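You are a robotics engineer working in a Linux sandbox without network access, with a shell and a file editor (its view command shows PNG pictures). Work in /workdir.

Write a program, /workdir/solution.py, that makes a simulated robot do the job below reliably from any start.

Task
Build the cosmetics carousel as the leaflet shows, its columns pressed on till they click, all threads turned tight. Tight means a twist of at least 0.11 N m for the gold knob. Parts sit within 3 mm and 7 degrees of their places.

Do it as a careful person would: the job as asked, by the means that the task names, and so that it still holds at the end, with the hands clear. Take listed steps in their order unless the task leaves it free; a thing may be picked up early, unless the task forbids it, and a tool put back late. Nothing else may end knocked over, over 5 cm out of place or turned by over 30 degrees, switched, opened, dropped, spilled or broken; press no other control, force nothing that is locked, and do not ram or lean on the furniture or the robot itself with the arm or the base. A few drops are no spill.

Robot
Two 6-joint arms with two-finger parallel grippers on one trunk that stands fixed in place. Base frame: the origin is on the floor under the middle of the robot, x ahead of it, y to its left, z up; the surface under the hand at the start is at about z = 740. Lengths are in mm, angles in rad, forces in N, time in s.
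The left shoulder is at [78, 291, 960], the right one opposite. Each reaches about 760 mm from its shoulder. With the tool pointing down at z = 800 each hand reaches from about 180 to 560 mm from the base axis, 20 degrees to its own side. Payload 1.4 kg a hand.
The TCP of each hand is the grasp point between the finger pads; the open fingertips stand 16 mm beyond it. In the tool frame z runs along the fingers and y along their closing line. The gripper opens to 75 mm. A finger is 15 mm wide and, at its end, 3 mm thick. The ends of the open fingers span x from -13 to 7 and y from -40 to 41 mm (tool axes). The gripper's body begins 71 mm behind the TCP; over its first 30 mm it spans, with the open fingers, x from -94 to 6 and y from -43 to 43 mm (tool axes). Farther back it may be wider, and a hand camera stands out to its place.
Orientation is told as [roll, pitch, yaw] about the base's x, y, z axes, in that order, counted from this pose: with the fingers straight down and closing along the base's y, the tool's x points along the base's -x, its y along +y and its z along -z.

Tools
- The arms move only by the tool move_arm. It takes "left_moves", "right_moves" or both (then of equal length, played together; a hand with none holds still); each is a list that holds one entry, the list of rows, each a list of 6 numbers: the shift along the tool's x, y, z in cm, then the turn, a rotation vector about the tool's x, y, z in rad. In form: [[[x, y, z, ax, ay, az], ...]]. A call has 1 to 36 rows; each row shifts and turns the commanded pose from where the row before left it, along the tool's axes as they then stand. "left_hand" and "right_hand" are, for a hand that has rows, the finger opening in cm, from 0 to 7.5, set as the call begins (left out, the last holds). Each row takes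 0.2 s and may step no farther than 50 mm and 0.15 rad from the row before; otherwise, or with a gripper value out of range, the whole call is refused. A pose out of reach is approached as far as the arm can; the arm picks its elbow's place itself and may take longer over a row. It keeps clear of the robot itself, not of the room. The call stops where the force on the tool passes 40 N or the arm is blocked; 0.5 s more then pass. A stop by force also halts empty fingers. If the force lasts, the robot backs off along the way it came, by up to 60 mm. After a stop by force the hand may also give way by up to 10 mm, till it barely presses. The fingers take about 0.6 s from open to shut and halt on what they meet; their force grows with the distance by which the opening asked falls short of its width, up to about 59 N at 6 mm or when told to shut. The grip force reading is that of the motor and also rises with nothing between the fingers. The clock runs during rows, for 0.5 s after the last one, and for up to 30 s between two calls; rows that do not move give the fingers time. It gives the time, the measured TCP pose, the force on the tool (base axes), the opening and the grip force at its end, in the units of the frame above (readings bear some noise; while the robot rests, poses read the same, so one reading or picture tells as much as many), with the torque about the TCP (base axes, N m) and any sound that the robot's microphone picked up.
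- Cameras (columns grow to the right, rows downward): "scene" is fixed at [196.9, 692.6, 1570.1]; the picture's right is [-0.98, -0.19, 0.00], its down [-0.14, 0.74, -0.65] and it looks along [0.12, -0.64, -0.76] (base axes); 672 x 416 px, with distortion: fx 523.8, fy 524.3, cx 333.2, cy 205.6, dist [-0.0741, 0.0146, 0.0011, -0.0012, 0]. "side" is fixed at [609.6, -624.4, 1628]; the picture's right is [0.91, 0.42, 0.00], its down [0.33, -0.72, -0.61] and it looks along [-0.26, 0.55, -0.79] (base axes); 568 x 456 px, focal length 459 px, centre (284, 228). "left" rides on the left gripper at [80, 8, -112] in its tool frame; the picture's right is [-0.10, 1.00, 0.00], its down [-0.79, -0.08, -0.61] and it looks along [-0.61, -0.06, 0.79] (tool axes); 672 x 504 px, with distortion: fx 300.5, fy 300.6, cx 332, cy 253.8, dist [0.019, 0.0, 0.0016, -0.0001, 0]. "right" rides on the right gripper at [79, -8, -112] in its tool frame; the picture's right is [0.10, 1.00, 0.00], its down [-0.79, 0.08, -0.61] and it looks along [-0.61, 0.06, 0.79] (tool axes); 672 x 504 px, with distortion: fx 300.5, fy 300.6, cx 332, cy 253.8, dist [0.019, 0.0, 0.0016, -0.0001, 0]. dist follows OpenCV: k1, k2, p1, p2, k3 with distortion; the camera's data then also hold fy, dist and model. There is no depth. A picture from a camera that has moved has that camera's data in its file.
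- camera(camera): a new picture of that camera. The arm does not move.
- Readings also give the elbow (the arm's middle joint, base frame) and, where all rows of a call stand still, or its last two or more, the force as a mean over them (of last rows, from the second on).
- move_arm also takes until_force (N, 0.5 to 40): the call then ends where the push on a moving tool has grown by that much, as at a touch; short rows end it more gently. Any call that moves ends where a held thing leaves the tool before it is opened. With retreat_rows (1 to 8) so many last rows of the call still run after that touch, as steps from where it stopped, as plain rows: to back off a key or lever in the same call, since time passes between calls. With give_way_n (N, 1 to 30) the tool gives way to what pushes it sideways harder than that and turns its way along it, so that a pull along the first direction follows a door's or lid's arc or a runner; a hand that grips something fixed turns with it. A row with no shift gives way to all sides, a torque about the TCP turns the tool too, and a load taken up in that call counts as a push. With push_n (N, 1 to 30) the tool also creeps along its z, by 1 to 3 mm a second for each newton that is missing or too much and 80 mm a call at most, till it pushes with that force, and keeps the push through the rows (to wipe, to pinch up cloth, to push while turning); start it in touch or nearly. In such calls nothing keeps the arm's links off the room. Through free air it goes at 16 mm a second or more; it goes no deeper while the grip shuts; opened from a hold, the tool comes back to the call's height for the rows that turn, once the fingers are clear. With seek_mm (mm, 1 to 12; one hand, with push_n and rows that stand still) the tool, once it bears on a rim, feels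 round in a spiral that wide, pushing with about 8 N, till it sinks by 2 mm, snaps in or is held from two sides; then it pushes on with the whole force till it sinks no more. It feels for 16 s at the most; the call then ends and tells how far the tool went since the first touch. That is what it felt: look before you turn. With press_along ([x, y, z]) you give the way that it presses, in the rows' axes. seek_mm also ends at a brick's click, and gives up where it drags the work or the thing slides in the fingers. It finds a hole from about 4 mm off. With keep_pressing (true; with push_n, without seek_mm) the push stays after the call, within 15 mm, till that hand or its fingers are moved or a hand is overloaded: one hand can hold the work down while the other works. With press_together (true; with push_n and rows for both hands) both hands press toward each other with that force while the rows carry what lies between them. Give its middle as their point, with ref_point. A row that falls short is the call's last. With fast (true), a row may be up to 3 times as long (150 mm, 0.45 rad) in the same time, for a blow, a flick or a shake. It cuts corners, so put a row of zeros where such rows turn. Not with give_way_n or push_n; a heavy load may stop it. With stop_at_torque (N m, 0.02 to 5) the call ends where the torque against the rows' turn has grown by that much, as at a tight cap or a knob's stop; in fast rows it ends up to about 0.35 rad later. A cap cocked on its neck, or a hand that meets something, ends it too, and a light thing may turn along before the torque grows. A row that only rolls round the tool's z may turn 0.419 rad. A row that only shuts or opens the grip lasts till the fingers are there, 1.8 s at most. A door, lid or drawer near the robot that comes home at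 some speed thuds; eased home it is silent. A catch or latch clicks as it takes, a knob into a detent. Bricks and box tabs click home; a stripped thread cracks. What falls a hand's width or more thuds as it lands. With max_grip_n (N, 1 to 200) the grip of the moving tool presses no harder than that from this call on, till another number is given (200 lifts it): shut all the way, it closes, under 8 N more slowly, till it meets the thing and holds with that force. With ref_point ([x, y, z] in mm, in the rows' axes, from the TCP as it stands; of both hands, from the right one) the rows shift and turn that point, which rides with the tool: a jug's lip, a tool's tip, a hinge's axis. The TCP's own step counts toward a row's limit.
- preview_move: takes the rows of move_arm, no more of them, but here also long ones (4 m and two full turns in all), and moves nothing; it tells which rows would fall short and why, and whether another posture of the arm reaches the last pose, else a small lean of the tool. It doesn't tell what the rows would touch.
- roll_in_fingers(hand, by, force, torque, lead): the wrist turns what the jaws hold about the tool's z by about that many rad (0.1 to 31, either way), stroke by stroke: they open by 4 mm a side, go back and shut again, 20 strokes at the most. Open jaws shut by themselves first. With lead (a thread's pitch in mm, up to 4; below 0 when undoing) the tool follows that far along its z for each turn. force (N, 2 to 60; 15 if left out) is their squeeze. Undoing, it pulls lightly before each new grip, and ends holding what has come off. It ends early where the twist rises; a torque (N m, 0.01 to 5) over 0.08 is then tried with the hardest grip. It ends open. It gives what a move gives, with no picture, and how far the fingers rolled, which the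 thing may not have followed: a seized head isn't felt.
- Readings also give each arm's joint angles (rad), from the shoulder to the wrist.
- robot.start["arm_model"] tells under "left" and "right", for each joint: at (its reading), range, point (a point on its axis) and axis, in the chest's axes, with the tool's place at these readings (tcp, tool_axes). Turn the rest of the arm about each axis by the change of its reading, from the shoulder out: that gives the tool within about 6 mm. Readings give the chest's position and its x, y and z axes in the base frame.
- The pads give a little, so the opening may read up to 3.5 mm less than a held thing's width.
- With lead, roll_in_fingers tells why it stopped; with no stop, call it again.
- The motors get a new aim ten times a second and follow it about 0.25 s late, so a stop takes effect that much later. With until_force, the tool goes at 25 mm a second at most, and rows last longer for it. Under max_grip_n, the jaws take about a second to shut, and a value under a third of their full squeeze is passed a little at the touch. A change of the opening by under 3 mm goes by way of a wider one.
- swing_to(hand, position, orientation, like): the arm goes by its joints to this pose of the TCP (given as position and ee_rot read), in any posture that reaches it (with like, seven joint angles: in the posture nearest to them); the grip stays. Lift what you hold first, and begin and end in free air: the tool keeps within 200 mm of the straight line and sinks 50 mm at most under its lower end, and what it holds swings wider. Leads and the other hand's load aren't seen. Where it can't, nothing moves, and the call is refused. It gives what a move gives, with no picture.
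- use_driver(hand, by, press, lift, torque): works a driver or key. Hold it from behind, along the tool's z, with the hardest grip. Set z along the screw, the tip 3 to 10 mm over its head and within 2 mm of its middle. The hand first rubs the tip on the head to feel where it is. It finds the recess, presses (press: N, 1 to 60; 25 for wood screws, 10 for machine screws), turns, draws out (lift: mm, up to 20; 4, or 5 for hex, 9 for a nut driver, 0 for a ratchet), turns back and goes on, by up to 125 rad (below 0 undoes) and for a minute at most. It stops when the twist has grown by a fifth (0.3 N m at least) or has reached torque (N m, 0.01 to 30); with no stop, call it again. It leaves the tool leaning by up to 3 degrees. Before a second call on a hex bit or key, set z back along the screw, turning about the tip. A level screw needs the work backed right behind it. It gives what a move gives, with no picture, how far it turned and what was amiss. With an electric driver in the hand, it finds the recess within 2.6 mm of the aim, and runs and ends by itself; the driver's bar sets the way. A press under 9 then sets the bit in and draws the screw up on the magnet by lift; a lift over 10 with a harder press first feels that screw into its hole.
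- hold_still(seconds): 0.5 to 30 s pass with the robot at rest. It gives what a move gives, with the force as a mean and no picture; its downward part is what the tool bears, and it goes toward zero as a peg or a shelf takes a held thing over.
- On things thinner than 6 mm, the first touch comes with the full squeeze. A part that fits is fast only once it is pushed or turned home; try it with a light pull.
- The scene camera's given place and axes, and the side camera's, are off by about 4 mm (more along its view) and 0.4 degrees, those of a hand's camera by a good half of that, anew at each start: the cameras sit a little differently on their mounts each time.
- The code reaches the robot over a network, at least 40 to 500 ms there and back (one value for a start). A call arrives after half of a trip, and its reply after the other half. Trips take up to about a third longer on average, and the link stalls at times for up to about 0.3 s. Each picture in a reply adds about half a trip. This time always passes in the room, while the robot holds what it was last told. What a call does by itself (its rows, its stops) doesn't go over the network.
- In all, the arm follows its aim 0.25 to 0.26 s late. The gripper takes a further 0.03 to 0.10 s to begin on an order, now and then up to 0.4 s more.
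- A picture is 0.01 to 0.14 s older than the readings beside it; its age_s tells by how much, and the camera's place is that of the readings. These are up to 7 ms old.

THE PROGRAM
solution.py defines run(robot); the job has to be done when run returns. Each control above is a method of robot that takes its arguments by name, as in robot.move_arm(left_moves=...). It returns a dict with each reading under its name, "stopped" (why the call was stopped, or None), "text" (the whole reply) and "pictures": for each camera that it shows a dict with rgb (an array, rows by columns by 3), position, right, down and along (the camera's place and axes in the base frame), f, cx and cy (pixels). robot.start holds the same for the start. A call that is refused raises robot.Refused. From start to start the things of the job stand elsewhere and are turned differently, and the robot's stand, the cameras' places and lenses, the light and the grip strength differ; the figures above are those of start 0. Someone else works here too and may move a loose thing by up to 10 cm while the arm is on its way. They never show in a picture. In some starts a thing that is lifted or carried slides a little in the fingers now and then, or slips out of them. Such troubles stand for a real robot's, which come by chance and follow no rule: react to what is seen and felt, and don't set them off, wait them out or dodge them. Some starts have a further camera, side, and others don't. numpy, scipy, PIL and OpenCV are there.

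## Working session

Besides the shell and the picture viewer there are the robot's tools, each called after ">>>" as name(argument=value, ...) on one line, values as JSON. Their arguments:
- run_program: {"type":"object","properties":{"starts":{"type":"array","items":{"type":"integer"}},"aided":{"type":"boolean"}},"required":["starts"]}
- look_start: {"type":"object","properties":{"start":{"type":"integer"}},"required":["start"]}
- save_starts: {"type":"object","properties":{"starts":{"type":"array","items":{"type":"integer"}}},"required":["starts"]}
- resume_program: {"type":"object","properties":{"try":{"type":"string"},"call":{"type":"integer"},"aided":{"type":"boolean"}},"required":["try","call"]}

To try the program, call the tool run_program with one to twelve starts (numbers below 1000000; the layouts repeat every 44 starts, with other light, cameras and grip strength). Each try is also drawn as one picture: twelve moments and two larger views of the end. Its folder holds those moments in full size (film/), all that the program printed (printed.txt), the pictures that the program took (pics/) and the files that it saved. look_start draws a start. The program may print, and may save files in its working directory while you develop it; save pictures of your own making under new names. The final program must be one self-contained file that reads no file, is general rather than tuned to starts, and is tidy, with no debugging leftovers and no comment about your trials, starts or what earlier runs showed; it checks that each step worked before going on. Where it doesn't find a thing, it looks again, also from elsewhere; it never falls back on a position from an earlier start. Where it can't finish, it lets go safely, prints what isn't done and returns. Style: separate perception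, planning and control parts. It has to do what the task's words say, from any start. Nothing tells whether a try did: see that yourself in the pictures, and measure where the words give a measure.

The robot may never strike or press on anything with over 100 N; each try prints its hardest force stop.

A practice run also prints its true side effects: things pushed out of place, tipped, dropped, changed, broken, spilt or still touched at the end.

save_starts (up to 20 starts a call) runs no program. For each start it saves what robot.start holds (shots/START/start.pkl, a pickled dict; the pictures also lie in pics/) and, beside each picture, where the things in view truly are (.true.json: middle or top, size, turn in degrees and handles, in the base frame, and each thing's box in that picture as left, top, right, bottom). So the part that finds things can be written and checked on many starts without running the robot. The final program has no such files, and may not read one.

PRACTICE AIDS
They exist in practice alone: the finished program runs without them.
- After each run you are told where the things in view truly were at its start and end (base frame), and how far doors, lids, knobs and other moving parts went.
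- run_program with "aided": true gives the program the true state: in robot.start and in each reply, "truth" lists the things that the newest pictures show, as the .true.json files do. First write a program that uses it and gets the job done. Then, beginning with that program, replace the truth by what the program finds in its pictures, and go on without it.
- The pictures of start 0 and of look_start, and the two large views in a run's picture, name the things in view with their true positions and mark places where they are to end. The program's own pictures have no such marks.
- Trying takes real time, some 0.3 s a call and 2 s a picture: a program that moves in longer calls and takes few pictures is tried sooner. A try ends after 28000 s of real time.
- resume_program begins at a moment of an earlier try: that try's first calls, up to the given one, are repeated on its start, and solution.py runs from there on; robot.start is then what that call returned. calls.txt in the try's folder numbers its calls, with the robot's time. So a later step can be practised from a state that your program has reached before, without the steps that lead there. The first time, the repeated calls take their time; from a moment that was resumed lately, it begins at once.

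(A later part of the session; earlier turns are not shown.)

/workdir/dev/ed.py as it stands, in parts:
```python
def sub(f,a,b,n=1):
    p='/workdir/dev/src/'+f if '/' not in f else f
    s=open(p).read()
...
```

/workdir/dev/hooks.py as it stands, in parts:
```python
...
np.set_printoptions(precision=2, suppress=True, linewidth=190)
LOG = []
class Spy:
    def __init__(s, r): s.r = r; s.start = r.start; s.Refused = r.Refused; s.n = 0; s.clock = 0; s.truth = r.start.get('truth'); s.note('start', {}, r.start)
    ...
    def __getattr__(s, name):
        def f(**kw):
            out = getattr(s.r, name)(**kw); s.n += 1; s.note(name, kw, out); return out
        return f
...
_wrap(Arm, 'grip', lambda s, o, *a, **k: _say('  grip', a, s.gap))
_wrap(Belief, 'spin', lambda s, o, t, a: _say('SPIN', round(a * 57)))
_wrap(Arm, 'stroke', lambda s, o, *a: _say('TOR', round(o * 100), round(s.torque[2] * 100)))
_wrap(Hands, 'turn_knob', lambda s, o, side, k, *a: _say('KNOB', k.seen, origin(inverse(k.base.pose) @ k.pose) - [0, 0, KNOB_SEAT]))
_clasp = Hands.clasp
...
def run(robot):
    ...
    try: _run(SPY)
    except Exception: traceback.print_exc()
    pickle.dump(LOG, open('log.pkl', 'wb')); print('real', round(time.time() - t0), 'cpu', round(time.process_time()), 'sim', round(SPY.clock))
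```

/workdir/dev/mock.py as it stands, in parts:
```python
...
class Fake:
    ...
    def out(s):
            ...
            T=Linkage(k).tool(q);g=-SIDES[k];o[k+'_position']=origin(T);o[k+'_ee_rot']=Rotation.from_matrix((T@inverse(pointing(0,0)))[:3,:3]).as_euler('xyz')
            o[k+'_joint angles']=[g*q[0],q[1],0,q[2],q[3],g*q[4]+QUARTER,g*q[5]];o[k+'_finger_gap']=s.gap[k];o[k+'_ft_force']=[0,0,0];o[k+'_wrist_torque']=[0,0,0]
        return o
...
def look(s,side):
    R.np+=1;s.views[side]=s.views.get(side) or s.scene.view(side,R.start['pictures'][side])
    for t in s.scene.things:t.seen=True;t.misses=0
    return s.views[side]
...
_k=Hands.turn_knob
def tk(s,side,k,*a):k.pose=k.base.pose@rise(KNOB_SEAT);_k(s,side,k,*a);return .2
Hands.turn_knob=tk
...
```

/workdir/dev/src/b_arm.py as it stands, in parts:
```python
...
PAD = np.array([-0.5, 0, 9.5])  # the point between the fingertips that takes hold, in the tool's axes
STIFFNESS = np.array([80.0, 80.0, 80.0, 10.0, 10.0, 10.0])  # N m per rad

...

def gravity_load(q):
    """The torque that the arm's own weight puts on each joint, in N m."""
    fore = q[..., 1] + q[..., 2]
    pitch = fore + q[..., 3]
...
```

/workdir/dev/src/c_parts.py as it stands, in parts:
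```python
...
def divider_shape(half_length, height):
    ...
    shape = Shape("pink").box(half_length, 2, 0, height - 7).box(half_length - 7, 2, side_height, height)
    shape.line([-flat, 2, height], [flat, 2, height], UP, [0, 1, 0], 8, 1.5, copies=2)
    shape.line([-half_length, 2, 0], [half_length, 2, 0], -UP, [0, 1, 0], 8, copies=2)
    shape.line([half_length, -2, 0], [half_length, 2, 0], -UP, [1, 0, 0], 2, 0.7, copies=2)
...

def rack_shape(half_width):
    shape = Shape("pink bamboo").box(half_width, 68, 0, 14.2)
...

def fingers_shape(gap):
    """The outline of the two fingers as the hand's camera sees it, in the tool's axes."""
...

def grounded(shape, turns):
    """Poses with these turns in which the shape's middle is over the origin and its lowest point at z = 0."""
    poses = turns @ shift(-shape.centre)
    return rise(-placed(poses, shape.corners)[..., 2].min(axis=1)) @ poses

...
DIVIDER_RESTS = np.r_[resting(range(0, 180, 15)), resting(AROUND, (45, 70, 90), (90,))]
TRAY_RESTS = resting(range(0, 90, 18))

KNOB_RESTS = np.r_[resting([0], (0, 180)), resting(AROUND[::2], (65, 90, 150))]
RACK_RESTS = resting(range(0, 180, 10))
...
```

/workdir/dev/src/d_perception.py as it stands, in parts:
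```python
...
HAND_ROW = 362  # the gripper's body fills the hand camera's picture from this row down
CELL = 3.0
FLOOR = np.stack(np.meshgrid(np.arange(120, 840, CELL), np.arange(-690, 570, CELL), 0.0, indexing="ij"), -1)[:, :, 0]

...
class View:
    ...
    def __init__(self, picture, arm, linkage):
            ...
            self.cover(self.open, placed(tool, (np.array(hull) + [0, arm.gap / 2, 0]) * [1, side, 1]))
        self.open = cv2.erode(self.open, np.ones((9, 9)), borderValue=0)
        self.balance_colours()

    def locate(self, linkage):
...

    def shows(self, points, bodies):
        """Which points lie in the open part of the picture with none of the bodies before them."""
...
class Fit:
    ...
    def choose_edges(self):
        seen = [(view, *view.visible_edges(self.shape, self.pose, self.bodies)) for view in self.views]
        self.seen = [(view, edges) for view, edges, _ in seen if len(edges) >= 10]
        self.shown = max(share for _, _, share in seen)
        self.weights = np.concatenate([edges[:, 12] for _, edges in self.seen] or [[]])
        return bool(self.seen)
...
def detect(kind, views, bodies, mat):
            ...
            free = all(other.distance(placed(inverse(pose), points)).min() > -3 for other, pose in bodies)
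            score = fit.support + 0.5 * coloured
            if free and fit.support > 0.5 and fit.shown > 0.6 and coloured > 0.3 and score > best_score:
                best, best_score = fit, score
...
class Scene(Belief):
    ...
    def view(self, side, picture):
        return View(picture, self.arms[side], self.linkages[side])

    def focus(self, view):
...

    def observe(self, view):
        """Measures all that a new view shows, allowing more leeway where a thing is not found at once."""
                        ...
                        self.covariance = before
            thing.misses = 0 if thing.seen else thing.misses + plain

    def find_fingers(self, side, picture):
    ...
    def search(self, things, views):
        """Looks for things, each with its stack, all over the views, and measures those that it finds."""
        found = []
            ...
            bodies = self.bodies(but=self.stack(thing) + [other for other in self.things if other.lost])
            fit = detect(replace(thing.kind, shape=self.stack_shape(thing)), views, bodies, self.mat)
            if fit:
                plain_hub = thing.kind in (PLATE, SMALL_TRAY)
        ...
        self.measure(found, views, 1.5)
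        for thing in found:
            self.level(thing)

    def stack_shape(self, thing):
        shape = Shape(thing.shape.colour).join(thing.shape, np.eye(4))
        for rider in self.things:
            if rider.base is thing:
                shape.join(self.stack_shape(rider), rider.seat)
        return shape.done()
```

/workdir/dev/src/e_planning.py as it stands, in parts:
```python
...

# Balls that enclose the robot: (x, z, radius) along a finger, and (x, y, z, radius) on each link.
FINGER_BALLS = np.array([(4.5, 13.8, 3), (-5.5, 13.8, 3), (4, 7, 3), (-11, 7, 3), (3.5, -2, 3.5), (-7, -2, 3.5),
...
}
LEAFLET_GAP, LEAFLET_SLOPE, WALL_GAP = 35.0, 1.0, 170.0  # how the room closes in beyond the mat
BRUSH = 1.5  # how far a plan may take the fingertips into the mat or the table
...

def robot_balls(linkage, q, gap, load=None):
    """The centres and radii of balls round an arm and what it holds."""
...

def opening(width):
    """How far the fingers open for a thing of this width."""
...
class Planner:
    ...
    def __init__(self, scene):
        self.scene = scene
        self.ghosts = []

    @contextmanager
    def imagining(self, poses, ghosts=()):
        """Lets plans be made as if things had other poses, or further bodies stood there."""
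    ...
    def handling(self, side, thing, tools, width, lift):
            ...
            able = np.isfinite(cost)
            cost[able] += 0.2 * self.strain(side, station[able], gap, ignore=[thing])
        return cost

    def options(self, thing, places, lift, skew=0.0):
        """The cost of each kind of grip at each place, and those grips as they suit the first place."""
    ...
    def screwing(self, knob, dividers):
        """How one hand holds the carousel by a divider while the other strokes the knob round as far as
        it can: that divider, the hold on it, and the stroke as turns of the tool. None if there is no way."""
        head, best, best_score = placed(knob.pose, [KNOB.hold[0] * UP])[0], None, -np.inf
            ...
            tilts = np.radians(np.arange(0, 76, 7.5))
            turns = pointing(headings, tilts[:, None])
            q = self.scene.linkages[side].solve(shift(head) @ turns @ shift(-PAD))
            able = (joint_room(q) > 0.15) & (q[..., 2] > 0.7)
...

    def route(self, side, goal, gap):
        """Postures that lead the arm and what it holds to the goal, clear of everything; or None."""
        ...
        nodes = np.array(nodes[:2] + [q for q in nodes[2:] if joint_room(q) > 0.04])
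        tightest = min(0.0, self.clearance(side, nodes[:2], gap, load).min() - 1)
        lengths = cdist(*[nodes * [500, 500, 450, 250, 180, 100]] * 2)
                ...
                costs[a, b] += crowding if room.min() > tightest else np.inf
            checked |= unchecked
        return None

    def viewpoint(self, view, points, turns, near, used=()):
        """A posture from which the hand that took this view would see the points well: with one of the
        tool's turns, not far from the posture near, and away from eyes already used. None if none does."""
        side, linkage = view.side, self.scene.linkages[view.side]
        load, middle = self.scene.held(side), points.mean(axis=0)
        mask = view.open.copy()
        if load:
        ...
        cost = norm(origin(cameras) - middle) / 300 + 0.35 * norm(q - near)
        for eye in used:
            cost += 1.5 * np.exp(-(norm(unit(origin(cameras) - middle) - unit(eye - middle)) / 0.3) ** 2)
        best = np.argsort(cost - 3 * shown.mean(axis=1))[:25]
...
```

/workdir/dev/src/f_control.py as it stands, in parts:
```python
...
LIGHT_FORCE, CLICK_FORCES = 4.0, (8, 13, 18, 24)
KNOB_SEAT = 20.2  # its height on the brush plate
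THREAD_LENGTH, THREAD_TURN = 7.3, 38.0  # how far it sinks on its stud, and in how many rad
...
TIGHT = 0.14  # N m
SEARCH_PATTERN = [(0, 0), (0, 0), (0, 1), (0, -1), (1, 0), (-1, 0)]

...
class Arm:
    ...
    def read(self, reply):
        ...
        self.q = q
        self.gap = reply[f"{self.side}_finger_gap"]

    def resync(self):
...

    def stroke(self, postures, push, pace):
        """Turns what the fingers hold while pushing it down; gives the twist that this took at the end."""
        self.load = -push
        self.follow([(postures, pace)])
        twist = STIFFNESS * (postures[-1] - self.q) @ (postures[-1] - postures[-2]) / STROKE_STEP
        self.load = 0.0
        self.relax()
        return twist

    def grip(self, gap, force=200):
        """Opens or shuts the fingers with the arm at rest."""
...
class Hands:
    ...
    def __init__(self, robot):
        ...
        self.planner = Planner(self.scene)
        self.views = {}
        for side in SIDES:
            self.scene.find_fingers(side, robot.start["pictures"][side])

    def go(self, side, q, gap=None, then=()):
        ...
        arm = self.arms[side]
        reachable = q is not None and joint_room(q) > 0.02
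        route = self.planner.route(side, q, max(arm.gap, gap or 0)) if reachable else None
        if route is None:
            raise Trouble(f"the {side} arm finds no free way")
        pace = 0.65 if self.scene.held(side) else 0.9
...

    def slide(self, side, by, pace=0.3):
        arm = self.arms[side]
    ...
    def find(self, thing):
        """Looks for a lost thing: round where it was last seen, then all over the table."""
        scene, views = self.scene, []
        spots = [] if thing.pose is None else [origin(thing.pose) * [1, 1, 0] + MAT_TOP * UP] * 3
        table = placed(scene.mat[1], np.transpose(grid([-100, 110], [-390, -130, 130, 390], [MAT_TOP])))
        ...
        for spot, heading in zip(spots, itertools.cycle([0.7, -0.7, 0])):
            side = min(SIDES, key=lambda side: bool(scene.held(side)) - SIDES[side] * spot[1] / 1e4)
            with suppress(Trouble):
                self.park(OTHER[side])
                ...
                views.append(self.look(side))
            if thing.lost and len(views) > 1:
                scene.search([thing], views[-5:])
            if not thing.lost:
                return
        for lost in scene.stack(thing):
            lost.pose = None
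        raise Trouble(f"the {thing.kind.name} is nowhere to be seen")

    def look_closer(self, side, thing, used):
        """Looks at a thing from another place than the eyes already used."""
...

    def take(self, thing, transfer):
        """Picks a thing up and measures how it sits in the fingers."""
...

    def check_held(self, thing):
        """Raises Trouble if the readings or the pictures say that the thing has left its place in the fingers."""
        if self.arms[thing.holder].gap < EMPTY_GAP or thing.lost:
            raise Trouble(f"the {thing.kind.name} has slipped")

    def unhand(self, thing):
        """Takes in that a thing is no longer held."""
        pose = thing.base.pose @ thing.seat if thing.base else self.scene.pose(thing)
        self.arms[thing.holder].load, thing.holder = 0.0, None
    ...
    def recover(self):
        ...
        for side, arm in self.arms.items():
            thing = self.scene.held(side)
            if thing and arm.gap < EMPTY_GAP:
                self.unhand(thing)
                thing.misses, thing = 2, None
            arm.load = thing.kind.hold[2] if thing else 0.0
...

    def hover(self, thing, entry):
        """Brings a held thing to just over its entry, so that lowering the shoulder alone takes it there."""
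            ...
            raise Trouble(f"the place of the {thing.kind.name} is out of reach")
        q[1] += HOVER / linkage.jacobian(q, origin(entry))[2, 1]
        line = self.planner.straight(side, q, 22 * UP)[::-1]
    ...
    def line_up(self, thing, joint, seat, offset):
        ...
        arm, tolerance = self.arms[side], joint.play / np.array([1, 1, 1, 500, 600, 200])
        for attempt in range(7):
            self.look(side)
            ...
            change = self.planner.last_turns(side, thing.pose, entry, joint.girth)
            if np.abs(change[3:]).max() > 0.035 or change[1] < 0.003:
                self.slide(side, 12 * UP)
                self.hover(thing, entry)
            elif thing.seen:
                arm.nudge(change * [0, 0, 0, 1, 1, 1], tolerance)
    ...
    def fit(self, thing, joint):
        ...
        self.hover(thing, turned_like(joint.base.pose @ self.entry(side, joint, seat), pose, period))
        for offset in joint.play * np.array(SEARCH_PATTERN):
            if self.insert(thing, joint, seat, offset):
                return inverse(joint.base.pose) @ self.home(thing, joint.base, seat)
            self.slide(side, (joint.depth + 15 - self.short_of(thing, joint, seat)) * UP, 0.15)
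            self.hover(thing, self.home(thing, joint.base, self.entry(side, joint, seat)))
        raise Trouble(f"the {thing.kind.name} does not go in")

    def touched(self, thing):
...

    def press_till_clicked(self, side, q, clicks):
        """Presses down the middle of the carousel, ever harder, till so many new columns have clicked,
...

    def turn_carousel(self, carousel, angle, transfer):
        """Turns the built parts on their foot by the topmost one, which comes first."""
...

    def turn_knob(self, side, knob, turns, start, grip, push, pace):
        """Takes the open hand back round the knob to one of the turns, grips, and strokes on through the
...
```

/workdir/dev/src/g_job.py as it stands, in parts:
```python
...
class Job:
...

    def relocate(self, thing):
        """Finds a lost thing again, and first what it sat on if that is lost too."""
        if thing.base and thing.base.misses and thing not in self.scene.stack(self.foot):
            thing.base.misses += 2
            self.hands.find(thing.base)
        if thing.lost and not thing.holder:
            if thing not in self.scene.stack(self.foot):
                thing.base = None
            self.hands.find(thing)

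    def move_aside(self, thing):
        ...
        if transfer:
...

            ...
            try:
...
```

View /workdir/dev/m.png

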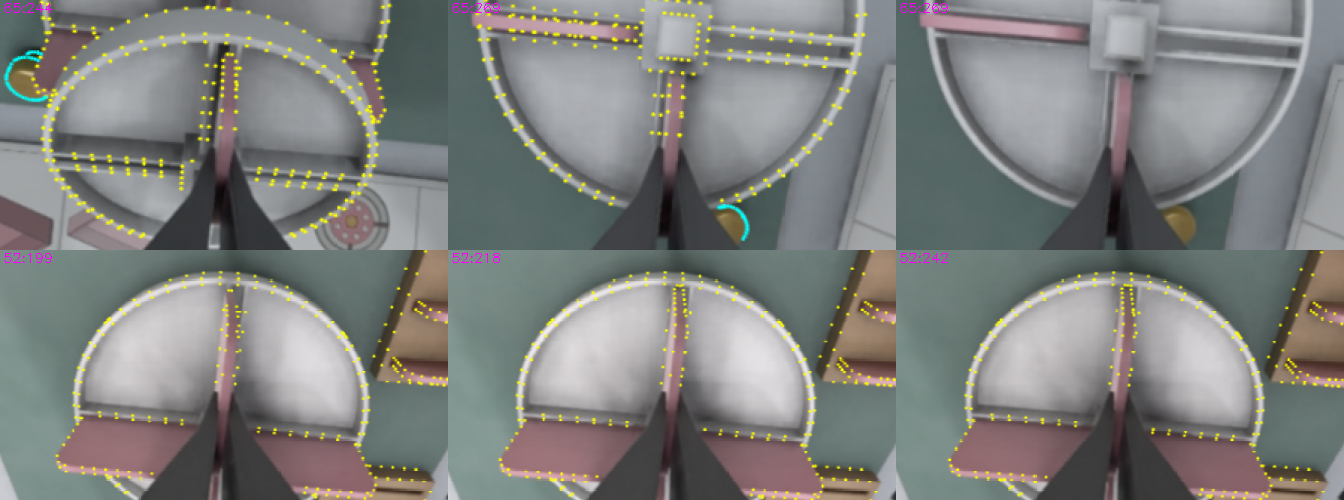

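```bash
cd /workdir; cat > dev/jump.py <<'E'
import pickle,sys,glob,numpy as np,collections
for f in sorted(glob.glob('/workdir/runs/01[1-5]_*/log.pkl')):
    L=pickle.load(open(f,'rb'));first={};out=[];done=set()
    for e in L:
        T=e['out'].get('truth') or []
        P={s:np.array(e['out'][s+'_position']) for s in('left','right')} if 'left_position' in e['out'] else P
        for x in T:
            n=x['name'];c=np.array(x.get('centre') or x.get('top'))
            if 'divider' in n or 'short' in n:
                k=min([k for k in first if k[0]==n],key=lambda k:np.linalg.norm(first[k]-c),default=None)
                if e['n']==0:k=(n,len(first))
                if k is None:continue
            else:k=(n,0)
            first.setdefault(k,c)
            d=np.linalg.norm(first[k]-c);h=min(np.linalg.norm(p-c) for p in P.values())
            if d>6 and k not in done:
                done.add(k)
                if h>75 and c[2]<790:out.append(f"{n}@{e['n']} d{d:.0f} h{h:.0f}")
    print(f.split('/')[3],len(L),out,end=' | ')
E
python dev/jump.py; python - <<'E'
import pickle
L=pickle.load(open('/workdir/runs/015_start44/log.pkl','rb'))
print([x['name'] for x in L[0]['out']['truth']]); print(L[0]['out']['text'][:600])
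E
```

```text
011_start0 172 [] | 011_start10 30 [] | 011_start13 30 [] | 011_start16 30 [] | 011_start20 30 [] | 011_start21 30 [] | 011_start26 30 [] | 011_start3 30 [] | 011_start37 30 [] | 011_start38 30 [] | 011_start39 30 [] | 011_start5 30 [] | 012_start0 149 [] | 012_start10 149 [] | 012_start3 143 [] | 013_start0 503 [] | 013_start14 436 [] | 013_start33 552 [] | 013_start43 90 [] | 014_start0 218 [] | 014_start1 58 ['brush plate@53 d40 h76'] | 014_start14 76 [] | 014_start3 94 [] | 014_start4 218 [] | 014_start6 87 [] | 015_start44 817 [] | 015_start45 780 [] | 015_start46 819 [] | 015_start47 217 [] | 015_start48 828 [] | 015_start49 248 [] | 015_start50 769 [] | 015_start51 394 [] | 015_start52 958 [] | 015_start53 740 [] | 015_start54 263 [] | 015_start65 311 [] | ['carousel foot', 'glide ring', 'large round tray', 'medium round tray', 'small round tray', 'brush plate', 'tall divider', 'tall divider', 'tall divider', 'tall divider', 'low divider', 'low divider', 'low divider', 'low divider', 'long bamboo column', 'short bamboo column']
clock: 0.0
left_position: [327.5, 223.9, 964.3]
left_ee_rot: [0.012, -0.003, -0.009]
left_ft_force: [0.7, -0.2, 0.2]
left_wrist_torque: [0.02, -0.03, 0.0]
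left_finger_gap: 74.8
left_grip_force: 0.1
left_joint angles: [0.248, 0.185, 0.0, 1.684, 1.271, 1.583, 0.239]
left_elbow: [127.0, 284.2, 1221.3]
right_position: [270.3, -42.5, 964.9]
right_ee_rot: [-0.002, -0.01, 0.016]
right_ft_force: [0.9, -0.1, 0.7]
right_wrist_torque: [0.0, 0.02, 0.02]
right_finger_gap: 75.1
right_grip_force: 0.1
right_joint angles: [0.798, 0.344, 0.0, 1.48, 1.312, 1.58, 0.782]
right_elbow: [135.8, -224.0, 1207.4]
chest 
```

```bash
cd /workdir; cp -r dev/src /tmp/src_015; cat > /tmp/p.py <<'E'
exec(open('/workdir/dev/ed.py').read())
# parts
s=open('/workdir/dev/src/'+C).read();i=s.index('def rack_shape');j=s.index('def fingers_shape')
open('/workdir/dev/src/'+C,'w').write(s[:i]+s[i:j].replace('68','64')+s[j:])
sub(C,'UP, [0, 1, 0], 8, 1.5, copies=2)','UP, [0, 1, 0], 14, 1.5, copies=2)')
sub(C,'-UP, [0, 1, 0], 8, copies=2)','-UP, [0, 1, 0], 12, copies=2)')
sub(C,'''def grounded(shape, turns):''','''def lowest(shape, pose):
    return placed(pose, shape.corners)[..., 2].min(axis=-1)


def grounded(shape, turns):''')
sub(C,'rise(-placed(poses, shape.corners)[..., 2].min(axis=1)) @ poses','rise(-lowest(shape, poses)) @ poses')
sub(C,'''TRAY_RESTS = resting(range(0, 90, 18))

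''','''TRAY_RESTS = resting(range(0, 90, 18))
''')
# the balls move to the arm's model
s=open('/workdir/dev/src/'+PL).read()
balls=s[s.index('# Balls that enclose'):s.index('LEAFLET_GAP, ')];fn=s[s.index('def robot_balls'):s.index('def opening')]
sub(PL,balls,'');sub(PL,fn,'')
sub(A,'''

def gravity_load''','\n'+balls+'''

def gravity_load''')
open('/workdir/dev/src/'+A,'a').write(fn)
# perception
sub(P,'''        self.open = cv2.erode(self.open, np.ones((9, 9)), borderValue=0)
        self.balance_colours()
''','''        self.beside_fingers = cv2.erode(self.open, np.ones((9, 9)), borderValue=0)
        self.open = self.beside_fingers.copy()
        self.balance_colours()
''')
sub(P,'''    def shows(self, points, bodies):''','''    def leave_out(self, centres, radii):
        """Takes balls out of the open part of the picture."""
        depths = (centres - self.eye) @ self.pose[:3, 2]
        for pixel, radius, depth in zip(self.project(centres), radii, depths):
            if depth > 2 * radius:
                cv2.circle(self.open, np.round(pixel).astype(int), int(self.focal[0] * (radius + 3) / depth), 0, -1)

    def shows(self, points, bodies):''')
sub(P,'''        self.seen = [(view, edges) for view, edges, _ in seen if len(edges) >= 10]
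        self.shown = max(share for _, _, share in seen)
''','''        seen = [sight for sight in seen if len(sight[1]) >= 10]
        self.seen = [(view, edges) for view, edges, _ in seen]
        self.shown = max((share for _, _, share in seen), default=0.0)
''')
sub(P,'''            score = fit.support + 0.5 * coloured
''','''            free &= len(views) == 1 or TABLE_TOP - 5 < lowest(shape, fit.pose) < MAT_TOP + 20
            score = fit.support + 0.5 * coloured
''')
sub(P,'''        return View(picture, self.arms[side], self.linkages[side])
''','''        view, other = View(picture, self.arms[side], self.linkages[side]), self.arms[OTHER[side]]
        view.leave_out(*robot_balls(self.linkages[other.side], other.q, other.gap))
        return view
''')
sub(P,'''    def observe(self, view):''','''    def follow_slide(self, view, thing):
        """Looks for a held thing in the poses into which it could have slid between the fingers."""
        tool, bodies = self.tool(thing.holder), self.bodies(but=[thing])
        sink, swing = grid([0, 6, 12], 0.15 * np.arange(-5, 6))
        slides = shift(PAD - np.outer(sink, unit(tool[2, :3] * [1, 0, 1]))) @ turn(Y, swing) @ shift(-PAD)
        spread = axes_of(tool) @ lever(PAD, origin(thing.pose)) * [3, 1, 3, 0.02, 0.08, 0.02]
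        fits = [Fit(thing.shape, pose, spread @ spread.T, [view], bodies) for pose in tool @ slides @ thing.pose]
        fits = [fit for fit in fits if fit.support > 0.65 and fit.shown > 0.3 and view.tinted(thing.shape, fit.pose, bodies)]
        if fits:
            self.put(thing, inverse(tool) @ max(fits, key=lambda fit: fit.support).pose, SLIDE)
            self.track(view, thing)

    def observe(self, view):''')
sub(P,'''            thing.misses = 0 if thing.seen else thing.misses + plain
''','''            if plain and thing.holder and not thing.seen:
                self.follow_slide(view, thing)
            thing.misses = 0 if thing.seen else thing.misses + plain
''')
sub(P,'''CELL = 3.0
''','''SLIDE = np.array([2, 0.5, 2, 0.015, 0.05, 0.015])  # how a thing tends to move between the fingers
CELL = 3.0
''')
sub(P,'''        """Looks for things, each with its stack, all over the views, and measures those that it finds."""''','''        """Looks for things, each with its stack, all over the views; measures and gives those that it finds."""''')
sub(P,'''            fit = detect(replace(thing.kind, shape=self.stack_shape(thing)), views, bodies, self.mat)
''','''            fit = detect(self.stack_kind(thing), views, bodies, self.mat)
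''')
cut(P,'''        for thing in found:
            self.level(thing)''',None,'''        for thing in found:
            self.level(thing)
        return found

    def stack_shape(self, thing):
        shape = Shape(thing.shape.colour).join(thing.shape, np.eye(4))
        for rider in self.things:
            if rider.base is thing:
                shape.join(self.stack_shape(rider), rider.seat)
        return shape.done()

    def stack_kind(self, thing):
        """How a thing looks with its stack. The large tray hides the foot."""
        kind = replace(thing.kind, shape=self.stack_shape(thing))
        for rider in self.things:
            if rider.base is thing and rider.kind is LARGE_TRAY:
                kind.shape.colour, kind.rests = rider.shape.colour, resting(AROUND)
                kind.blob = np.add(rider.kind.blob, [rider.seat[2, 3], 0, 0])
        return kind


''')
# planning
sub(PL,'''        self.ghosts = []

    @contextmanager''','''        self.ghosts = []
        self.shunned = {side: [] for side in SIDES}  # poses of the tool at which something went wrong

    @contextmanager''')
sub(PL,'''            cost[able] += 0.2 * self.strain(side, station[able], gap, ignore=[thing])
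''','''            cost[able] += 0.2 * self.strain(side, station[able], gap, ignore=[thing])
        for tool in self.shunned[side]:
            cost += 4 * np.exp(-np.sum(((tools - tool) / [0.5, 0.5, 0.5, 80]) ** 2, axis=(-2, -1)))
''')
sub(PL,'''            turns = pointing(headings, tilts[:, None])
            q = self.scene.linkages[side].solve(shift(head) @ turns @ shift(-PAD))''','''            turns = pointing(headings, tilts[:, None]) @ shift(-MID_PAD)
            q = self.scene.linkages[side].solve(shift(head) @ turns)''')
sub(PL,'''that divider, the hold on it, and the stroke as turns of the tool. None if there is no way."""''','''that divider, the hold on it, and the stroke as the tool's poses about the knob's head.
        None if there is no way."""''')
sub(A,'''STIFFNESS =''','''MID_PAD = np.array([-2, 0, 5])  # the same for a thing that may roll between the fingers
STIFFNESS =''')
cut(PL,'''    def route(self, side, goal, gap):''','''        tightest = min(0.0''','''    def route(self, side, goal, gap, sidesteps=(0,)):
        """Postures that lead the arm and what it holds to the goal, clear of everything; or None."""
        linkage, start = self.scene.linkages[side], self.scene.arms[side].q
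        load = self.scene.held(side)
        nodes = [start, goal, self.parked(side)]
        detours = np.transpose(grid([0, -60, -150], sidesteps, [0, 35, 80, 150, 240]))[1:]
        for tool in linkage.tool(np.array([start, goal])):
            nodes.extend(linkage.solve(shift(placed(turn(Z, self.azimuth(side, origin(tool))), detours)) @ tool))
        nodes = np.array(nodes[:2] + [q for q in nodes[2:] if joint_room(q) > 0.04])
''')
sub(PL,'''            checked |= unchecked
        return None
''','''            checked |= unchecked
        return self.route(side, goal, gap, (0, -110, 110)) if len(sidesteps) == 1 else None
''')
sub(PL,'''    def viewpoint(self, view, points, turns, near, used=()):
        """A posture from which the hand that took this view would see the points well: with one of the
        tool's turns, not far from the posture near, and away from eyes already used. None if none does."""''','''    def viewpoint(self, view, points, turns, near, used=(), along=np.zeros(3)):
        """A posture from which the hand that took this view would see the points well: with one of the
        tool's turns, not far from the posture near, away from eyes already used, and looking along a
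        given line if it can. None if none does."""''')
sub(PL,'mask = view.open.copy()','mask = view.beside_fingers.copy()')
sub(PL,'''        for eye in used:
''','''        cost -= 2.5 * np.abs(unit(origin(cameras) - middle) @ along)
        for eye in used:
''')
# control
cut(CT,'KNOB_SEAT = 20.2','SEARCH_PATTERN','''KNOB_SEAT = 19.85  # its height on the brush plate
THREAD_LENGTH, THREAD_TURN = 7.5, 38.0  # how far it sinks on its stud, and in how many rad
LAST_TURN = 2.5  # this much of that is done in short steps, feeling for the seat
SCREWING_GRIP, TIGHTENING_GRIP = 14, 26  # these slip before the thread can strip
TIGHT = 0.16  # N m
''')
sub(CT,'''        self.gap = reply[f"{self.side}_finger_gap"]
''','''        self.gap, self.torque = reply[f"{self.side}_finger_gap"], reply[f"{self.side}_wrist_torque"]
''')
cut(CT,'    def stroke(self','    def grip(self','''    def stroke(self, postures, push, pace):
        """Turns what the fingers hold while pushing it down; gives the twist that resists at the end."""
        self.load = -push
        self.follow([(postures, pace)])
        self.load = 0.0
        return self.torque[2]

''')
sub(CT,'''        self.views = {}
''','''        self.views = {}
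        self.screwed = 0.0  # how far the knob has been turned
''')
sub(CT,'''        reachable = q is not None and joint_room(q) > 0.02
        route = self.planner.route(side, q, max(arm.gap, gap or 0)) if reachable else None
        if route is None:
''','''        if q is None or joint_room(q) < 0.02:
            raise Trouble(f"the {side} arm does not reach that far")
        route = self.planner.route(side, q, max(arm.gap, gap or 0))
        if route is None:
            self.planner.shunned[side].append(self.scene.linkages[side].tool(q))
''')
sub(CT,'''        scene, views = self.scene, []
        spots =''','''        scene, views, sightings = self.scene, [], 0
        spots =''')
sub(CT,'''            if thing.lost and len(views) > 1:
                scene.search([thing], views[-5:])
            if not thing.lost:
                return
''','''                sightings = sightings + 1 if thing.seen else 0
                if sightings == 2 or len(views) > 1 and scene.search([thing], views[-5:]):
                    return
''')
sub(CT,'''            lost.pose = None
''','''            lost.pose, lost.seen = None, False
''')
cut(CT,'    def look_closer(self','    def take(self','''    def look_closer(self, side, thing, used, along=np.zeros(3)):
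        """Looks at a thing from another place than the eyes already used, if the hand can get to one."""
        pose, view = self.scene.pose(thing), self.views[side]
        used.append(view.eye)
        turns = pointing(*grid(self.planner.azimuth(side, origin(pose)) + np.array([-0.7, 0, 0.7]), [0.1, 0.6, 1.1]))
        with suppress(Trouble):
            self.go(side, self.planner.viewpoint(view, placed(pose, thing.shape.corners), turns,
                                                 self.arms[side].q, used, along))
            self.look(side)

    def look_across(self, thing):
        """Has the free hand look at a held thing from the side, which shows best how it sits in the fingers."""
        side = OTHER[thing.holder]
        self.scene.loosen([thing], SLIDE)
        self.look_closer(side, thing, [], along=self.scene.tool(thing.holder)[:3, 1])
        self.park(side)

    def clasp(self, thing, transfer, force=200):
        """Closes a hand's fingers on a thing where it is."""
        side, scene = transfer.side, self.scene
        arm = self.arms[side]
        for _ in range(2):
            ready = transfer.tool(thing.pose) @ rise(-BACK_OFF)
            self.go(side, scene.linkages[side].solve(ready), opening(transfer.span))
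            if not thing.base:
                scene.loosen([thing], [1, 1, 0.1, 0.002, 0.002, 1 / thing.shape.size])
            self.look(side)
            if not (thing.seen or thing.base and thing.base.seen and not thing.lost):
                thing.misses += 2
                raise Trouble(f"the {thing.kind.name} is not where it was")
            goal = transfer.tool(thing.pose)
            if norm(origin(goal @ rise(-BACK_OFF)) - origin(ready)) < 8:
                break
        q = scene.linkages[side].solve(goal)
        if joint_room(q) < 0.02:
            raise Trouble(f"the {thing.kind.name} is out of reach")
        arm.follow([(self.planner.straight(side, q, -0.7 * BACK_OFF * goal[:3, 2])[::-1], 0.22)])
        arrived = norm(origin(scene.tool(side) - goal)) < 10
        if arrived:
            arm.nudge(self.planner.last_turns(side, shift(PAD), goal @ shift(PAD), 30), GRIP_TOLERANCE)
        lying = inverse(scene.tool(side)) @ goal @ inverse(transfer.grip)
        if arrived:
            arm.grip(0, force)
        self.touched(thing)
        if not max(EMPTY_GAP, transfer.width - 4.5) < arm.gap < transfer.width + 2:
            scene.loosen([thing], np.repeat([2, 2 / thing.shape.size], 3))
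            self.let_go(side, transfer.span)
            raise Trouble(f"the fingers did not close on the {thing.kind.name}")
        return lying

''')
cut(CT,'    def check_held(self','    def unhand','''    def check_held(self, thing):
        """Raises Trouble if the readings or the pictures say that the thing has left its place in the fingers."""
        if thing.lost and self.arms[thing.holder].gap > EMPTY_GAP:
            self.look_across(thing)
        if thing.lost or self.arms[thing.holder].gap < EMPTY_GAP:
            raise Trouble(f"the {thing.kind.name} has slipped")

''')
sub(CT,'''            thing = self.scene.held(side)
            if thing and arm.gap < EMPTY_GAP:
                self.unhand(thing)
''','''            self.planner.shunned[side].append(self.scene.tool(side))
            thing = self.scene.held(side)
            if thing and arm.gap < EMPTY_GAP:
                self.unhand(thing)
                thing.pose = rise(MAT_TOP - lowest(thing.shape, thing.pose)) @ thing.pose
''')
sub(CT,'def hover(self, thing, entry):','def hover(self, thing, entry, height=HOVER):')
sub(CT,'q[1] += HOVER / linkage','q[1] += height / linkage')
sub(CT,'''            if np.abs(change[3:]).max() > 0.035 or change[1] < 0.003:
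                self.slide(side, 12 * UP)
                self.hover(thing, entry)
            elif thing.seen:''','''            if np.abs(change[3:]).max() > 0.035 or change[1] < 0.003 or attempt == 4:
                self.slide(side, 12 * UP)
                self.hover(thing, entry, HOVER + 1.5 + attempt)
            elif not thing.misses:''')
sub(CT,'for attempt in range(7):','for attempt in range(8):')
sub(CT,'''        for offset in joint.play * np.array(SEARCH_PATTERN):''','''        for attempt, offset in enumerate(joint.play * np.array(SEARCH_PATTERN)):''')
sub(CT,'''* UP, 0.15)
            self.hover(thing, self.home(''','''* UP, 0.15)
            if attempt % 3 == 0:
                self.look_across(thing)
            self.hover(thing, self.home(''')
cut(CT,'    def press_till_clicked','    def turn_carousel','''    def all_clicked(self):
        """Whether each built-in column was heard to click, and again after it was heard to come loose."""
        heard = " ".join(self.sounds)
        built = [thing for thing in self.scene.things if thing.kind in COLUMNS and thing.base]
        return heard.count("snap") - heard.count("pop") >= len(built)

    def press_till_clicked(self, side, q):
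        """Presses down the middle of the carousel, ever harder, till all its columns have clicked."""
        for force in CLICK_FORCES:
            self.arms[side].press(q, -force * UP)
            if self.all_clicked():
                break
        self.arms[side].relax()

    def push_home(self, thing, joint, seat):
        """Presses an inserted thing down, lets go of it and checks that it sits."""
        side = thing.holder
        arm = self.arms[side]
        q = self.planner.straight(side, arm.q, -np.clip(self.short_of(thing, joint, seat), 0, 5) * UP)[-1]
        thing.base, thing.seat = joint.base, seat
        with suppress(Trouble):
            if thing.kind in (*ASIDE, KNOB):
                arm.press(q, -LIGHT_FORCE * UP)
                arm.relax()
            else:
                self.press_till_clicked(side, q)
        self.let_go(side)
        self.check_seat(side, thing)
        if thing.kind in COLUMNS and not self.all_clicked():
            thing.base = None
            raise Trouble(f"the {thing.kind.name} did not click")

    def check_seat(self, side, thing):
        """Raises Trouble unless the newest picture, or one from elsewhere, shows the thing in its seat."""
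        eyes = []
        while not (thing.seen and thing.seated):
            if len(eyes) == 2:
                thing.base, thing.misses = None, 0 if thing.seen else 2
                raise Trouble(f"the {thing.kind.name} does not sit in its place")
            self.look_closer(side, thing, eyes)

''')
sub(CT,'solve(shift(head) @ turns @ shift(-PAD))','solve(shift(head) @ turns)')
cut(CT,'    def turn_knob',None,'''    def turn_knob(self, side, knob, turns):
        """Takes the open hand back round the knob, grips it and makes one stroke: a brisk one while the
        knob is far from its seat, else in short steps. Tells whether the knob has got tight."""
        arm, postures = self.arms[side], self.stroking(side, knob, turns)
        by_height = (knob.seat[2, 3] - KNOB_SEAT) / THREAD_LENGTH * THREAD_TURN
        to_go = np.clip(THREAD_TURN - self.screwed, by_height - 4, by_height + LAST_TURN)
        free_steps = min(int((to_go - LAST_TURN) / STROKE_STEP), len(postures) - 1)
        arm.resync()
        arm.follow([(postures[norm(postures - arm.q).argmin()::-1], 0.95)])
        arm.grip(0, SCREWING_GRIP if free_steps > 4 else TIGHTENING_GRIP)
        if arm.gap < KNOB.hold[1] - 4.5:
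            raise Trouble("the fingers did not close on the gold knob")
        steps = resisted = 0
        if free_steps > 4:
            steps = free_steps
            arm.stroke(postures[:steps + 1], 3, 0.85)
        while free_steps <= 4 and steps < len(postures) - 2 and resisted < 2:
            steps += 2 - resisted
            resisted = resisted + 1 if arm.stroke(postures[steps - 1:steps + 1], 1.5, 0.6) > TIGHT else 0
        self.screwed += steps * STROKE_STEP
        arm.relax()
        arm.grip(opening(KNOB.hold[1]))
        self.touched(knob)
        self.scene.loosen([knob], [0.3, 0.3, 1, 0.005, 0.005, 0])
        self.look(side)
        knob.seat = rise(np.clip((inverse(knob.base.pose) @ knob.pose)[2, 3], KNOB_SEAT, KNOB_SEAT + THREAD_LENGTH))
        if knob.lost:
            raise Trouble("the gold knob is not on its stud")
        return resisted == 2

    def screw_on(self, knob, divider, hold, turns):
        """Holds the carousel by a divider, screws the knob down with the other hand and turns it tight."""
        side = OTHER[hold.side]
        arm, open_gap = self.arms[side], opening(KNOB.hold[1])
        self.park(side)
        self.clasp(divider, hold)
        self.scene.put(knob, knob.base.pose @ knob.seat, [0.7, 0.7, 1, 0.01, 0.01, 0])
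        grip = inverse(knob.pose) @ shift(placed(knob.pose, [KNOB.hold[0] * UP])[0]) @ turns[len(turns) // 2]
        self.clasp(knob, Transfer(side, grip, KNOB.hold[1]), SCREWING_GRIP)
        arm.grip(open_gap)
        limit = self.screwed + 1.4 * THREAD_TURN
        while not self.turn_knob(side, knob, turns):
            if self.screwed > limit:
                raise Trouble("the gold knob does not get tight")
        for _ in range(3):
            if not self.all_clicked():
                arm.grip(0)
                self.press_till_clicked(side, arm.q)
                arm.grip(open_gap)
        self.let_go(side)
        self.let_go(hold.side)
        self.check_seat(hold.side, divider)


''')
# job
cut(J,'    def relocate','    def move_aside','''    def relocate(self, thing):
        """Finds a lost thing again, and first what it sat on if that is lost too."""
        eyes = []
        while thing.lost and thing.base and thing.pose is not None and len(eyes) < 2:
            self.hands.look_closer(self.hands.free_side(origin(thing.pose)), thing, eyes)
        if thing.base and thing.base.lost and (thing.lost or not thing.seen):
            self.relocate(thing.base)
        if thing.lost and thing.base and thing.kind is LARGE_TRAY:
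            self.hands.find(self.foot)
        if thing.lost and not thing.holder:
            thing.base = None
            self.hands.find(thing)

''')
sub(CT,'''            side = min(SIDES, key=lambda side: bool(scene.held(side)) - SIDES[side] * spot[1] / 1e4)
''','''            side = self.free_side(spot)
''')
sub(CT,'''    def slide(self, side''','''    def free_side(self, point):
        """The empty hand that is nearer to a point."""
        return min(SIDES, key=lambda side: bool(self.scene.held(side)) - SIDES[side] * point[1] / 1e4)

    def slide(self, side''')
sub(J,'''        self.hands.screw_on(knob, *plan)
''','''        self.hands.screw_on(knob, *plan)
        if not self.hands.all_clicked():
            raise Trouble("a column has come loose")

    def inspect(self):
        """Looks at the finished carousel from both sides; raises Trouble if a part is out of its place."""
        built = self.scene.stack(self.foot)[1:]
        for part in built:
            self.scene.loosen(self.scene.stack(part), [0.3, 0.3, 0.3, 0.005, 0.005, 0.005])
        for side in SIDES:
            self.hands.park(OTHER[side])
            self.hands.look_closer(side, next(part for part in built if part.kind is MEDIUM_TRAY), [])
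        amiss = {part.kind.name for part in built if part.lost or not part.seated}
        amiss |= {part.kind.name for part in built if part.kind is KNOB and part.seat[2, 3] > KNOB_SEAT + 2}
        if amiss:
            raise Trouble(f"not seen in place: {', '.join(sorted(amiss))}")
''')
sub(J,'''        job.build()
''','''        job.build()
        job.inspect()
''')
H='/workdir/dev/hooks.py'
sub(H,"_say('TOR', round(o * 100), round(s.torque[2] * 100))","_say('TOR', round(o * 100))")
sub(H,"k.seen, origin(inverse(k.base.pose) @ k.pose) - [0, 0, KNOB_SEAT]))","round(s.screwed, 1), '!' * (not k.seen), origin(inverse(k.base.pose) @ k.pose) - [0, 0, KNOB_SEAT]))")
sub(H,"""            out = getattr(s.r, name)(**kw)""","""            if time.time() - T0 > CAP: raise TimeoutError
            out = getattr(s.r, name)(**kw)""")
sub(H,"LOG = []\n","LOG = []; T0 = time.time(); CAP = 3900\n")
sub(H,"""    except Exception: traceback""","""    except TimeoutError: print('CAPPED')
    except Exception: traceback""")
sub(H,"_wrap(Belief, 'spin'","""_wrap(Scene, 'follow_slide', lambda s, o, v, t: _say('SLIDE', t.seen))
_la = Hands.look_across
def _lac(s, t):
    p = t.pose; _la(s, t); _say('ACROSS', t.seen, twist_between(p, t.pose) * [1, 1, 1, 57, 57, 57])
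Hands.look_across = _lac
_wrap(Belief, 'spin'""")
M='/workdir/dev/mock.py'
sub(M,"def tk(s,side,k,*a):k.pose=k.base.pose@rise(KNOB_SEAT);_k(s,side,k,*a);return .2","def tk(s,side,k,*a):k.pose=k.base.pose@rise(KNOB_SEAT);return _k(s,side,k,*a)")
sub(M,"o[k+'_wrist_torque']=[0,0,0]","o[k+'_wrist_torque']=[0,0,.2]")
E
python /tmp/p.py && time bash dev/mockall.sh
```

```text
The carousel is built.
0 18 cpu 779 s 297 82 grR8 ltL8 tdL0 tdL0 tdR8 tdL15 lcR12 mtR7 ldR15 ldR7 ldR7 ldR7 scR22 stL15 scL23 bpR23 gkR16 @tdL43 @gkR38
3 31 cpu 835 s 321 88 grR1 scR8> scL0> ltL15 tdR0 tdR8 tdL8 tdR0 lcR0 mtR7 ldR15 ldR7 ldR0 ldR0 scR7 stL14 scR15 bpR15 gkR14 @tdL43 @gkR30
5 19 cpu 830 s 314 86 grR23 ltL15 tdL8 tdL8 tdL23 tdL23 lcR45> lcR30 mtR30 ldL15 ldR22 ldL22 ldL30 scR37 stL24 scR38 bpR45 gkL36 @tdR43 @gkL38
10 21 cpu 792 s 307 87 grR1 ltR23 tdR0 tdR0 tdR0 tdR0 lcR30> lcR37 ldR0> mtR15 ldR7 ldR0 ldR7 ldR7 scR8 stR15 scR15 bpR15 gkR26 @tdL55 @gkR30
13 22 cpu 763 s 294 84 grR8 scR35> ltL38 tdR0 tdR0 tdR8 tdR15 lcR22 mtR15 ldR15 ldR15 ldR7 ldR7 scR7 stR30 scR15 bpR23 gkR41 @tdL43 @gkR30
   pick l [ 649. -271.  736.] ................................................
   pick r [ 649. -271.  736.] ...............[O23][O23][O23][O34][O34][O34][O34][O33][O50][O50][O50][O50][O50][O49][O49][O49][O49][O32][O31][O31].............
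   place l [ 428. -117.  991.] ..............++b............++++++.............
   place r [ 428. -117.  991.] ..............++++++++b...b++++++++.............
Trying again: no hand can bring the gold knob to its place.
Not done: the gold knob is not in its place.
16 67 cpu 718 s 271 83 grR0 ltL30 tdR0 tdR0 tdR7 tdR7 lcR8 mtR15 ldR15 ldR7 ldR7 ldR7 scR15 stR23 scR32> scL37 bpR15
Traceback (most recent call last):
  File "/workdir/dev/mock.py", line 58, in <module>
    try:run(R)
        ~~~^^^
  File "/tmp/sol_5874.py", line 2369, in run
    job.build()
    ~~~~~~~~~^^
  File "/tmp/sol_5874.py", line 2352, in build
    self.mount(joint)
    ~~~~~~~~~~^^^^^^^
  File "/tmp/sol_5874.py", line 2303, in mount
    thing = self.fetch(joint)
  File "/tmp/sol_5874.py", line 2280, in fetch
    turning = self.planner.turning(thing, joint.base.pose @ joint.seats, lift, carousel)
  File "/tmp/sol_5874.py", line 1418, in turning
    taking = None if thing.holder else self.pickings(thing, lift)[0]
                                       ~~~~~~~~~~~~~^^^^^^^^^^^^^
  File "/tmp/sol_5874.py", line 1357, in pickings
    costs, transfers = zip(*(self.options(thing, thing.pose[None], lift, skew) for skew in skews))
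                       ~~~^^^^^^^^^^^^^^^^^^^^^^^^^^^^^^^^^^^^^^^^^^^^^^^^^^^^^^^^^^^^^^^^^^^^^^^^
  File "/tmp/sol_5874.py", line 1357, in <genexpr>
TypeError: 'NoneType' object is not subscriptable
   pick l [ 642. -316.  748.] ...................
   pick r [ 642. -316.  748.] ...............[C52][C52][C52][O54]
   place l [ 462. -208.  764.] ..............l++[O32][O32]
   place r [ 462. -208.  764.] [O23][O23]+++++++++++++++[O31][O31]
20 18 cpu 547 s 210 65 lcR32> grR29 ltR38 tdR0 tdR8 tdR0 tdR0 lcR30 mtR15 ldR15 ldR15 ldR7 ldR0 scR22
21 25 cpu 855 s 324 89 grR15 ltL23 tdL15 tdR15 tdL15 tdR23 lcR37 mtR30 ldR15 ldR15 ldL22 ldR0> ldR30 scL30 stR38 scR29> scR38 bpR37 gkR37 @tdL43 @gkR45
26 19 cpu 820 s 309 87 grR37 scL45> ltL23 tdL15 tdL15 tdL30 tdL38 lcL53 mtR30 ldL23 ldL30 ldL38 ldR15 scR53 stL30 scL38 bpR45 gkL34 @tdR43 @gkL52
37 21 cpu 765 s 283 80 grR15 ltL23 tdL15 tdR15 tdR30 tdL30 lcL23 mtR23 ldR15 ldL23 ldR30 ldR30 scL53> scR44> scL38 stL30 scR30 bpR30
   pick l [733. -34. 736.] ...............................[O32][O32]...............
   pick r [733. -34. 736.] .............................[O9][O31][O31][O31]...............
   place l [574. -19. 991.] ..............................l++++.............
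   place r [574. -19. 991.] ................bb............+++++.............
38 52 cpu 849 s 295 85 grR30 ltL37 tdL30 tdR30 tdL45 tdR45 lcL37 mtR45 ldL30 ldR37 ldL45 ldR45 scR45 stL45 scR45> scR23 @scL45 bpR45
39 26 cpu 701 s 266 81 grR22 scR46> ltL38 tdR8 tdR8 tdR23 tdR23 lcR15 mtR23 ldR15 ldR15 ldR30 ldR30 scR15 stR45 scR49> scR38 bpR30
real	3m0.570s
user	5m11.152s
sys	0m18.612s
```

```bash
cd /workdir; sed -i 's/for t in s.scene.things:t.seen=True;t.misses=0/for t in s.scene.things:t.seen=t.pose is not None;t.misses=0/' dev/mock.py; cat dev/why.py | head -30; python - <<'E'
from PIL import Image
import numpy as np,glob
ims=[]
for s in (16,37,38,39):
    im=Image.open(glob.glob(f'/workdir/shots/{s}/pics/*scene.png')[0]).convert('RGB');a=(255*(np.array(im)/255)**.75).astype('uint8');ims.append(a)
Image.fromarray(np.vstack([np.hstack(ims[:2]),np.hstack(ims[2:])])).save('/workdir/dev/m.png')
E
```

```text
def why(pl,thing,goals,lift):
    sc=pl.scene
    for name,places in(('pick',thing.pose[None]),('place',np.array(goals))):
        for side in SIDES:
            w,poses,_=grips(thing.kind)[0];T=places[:,None,None]@(symmetries(thing.kind)@poses[:,None]);o=[]
            for c in range(len(poses)):
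                t=T[:,c].reshape(-1,4,4);ok=t[:,2,2]<-.2;ch='.'
                for k,(st,gap) in enumerate(((t,opening(w)),(t,w),(t@rise(-BACK_OFF),opening(w)),(rise(lift)@t,w))):
                    q=sc.linkages[side].solve(st);ok=ok&(joint_room(q)>.04)
                    if not ok.any():ch='.-bl'[k];break
                    r=pl.clearance(side,np.nan_to_num(q),gap,None,[thing],pl.parked(OTHER[side]));m=np.where(ok,r.min(1),-99);ok=ok&(m>-.5)
                    if not ok.any():ch='[%s%d]'%('OCBL'[k],r[m.argmax()].argmin());break
                else:ch='+'
                o.append(ch)
            print('  ',name,side[0],origin(places[0]).round(),''.join(o))
_tr=Planner.transfer
def tr(s,*a):
    o=_tr(s,*a)
    if o is None:why(s,*a)
    return o
Planner.transfer=tr
```

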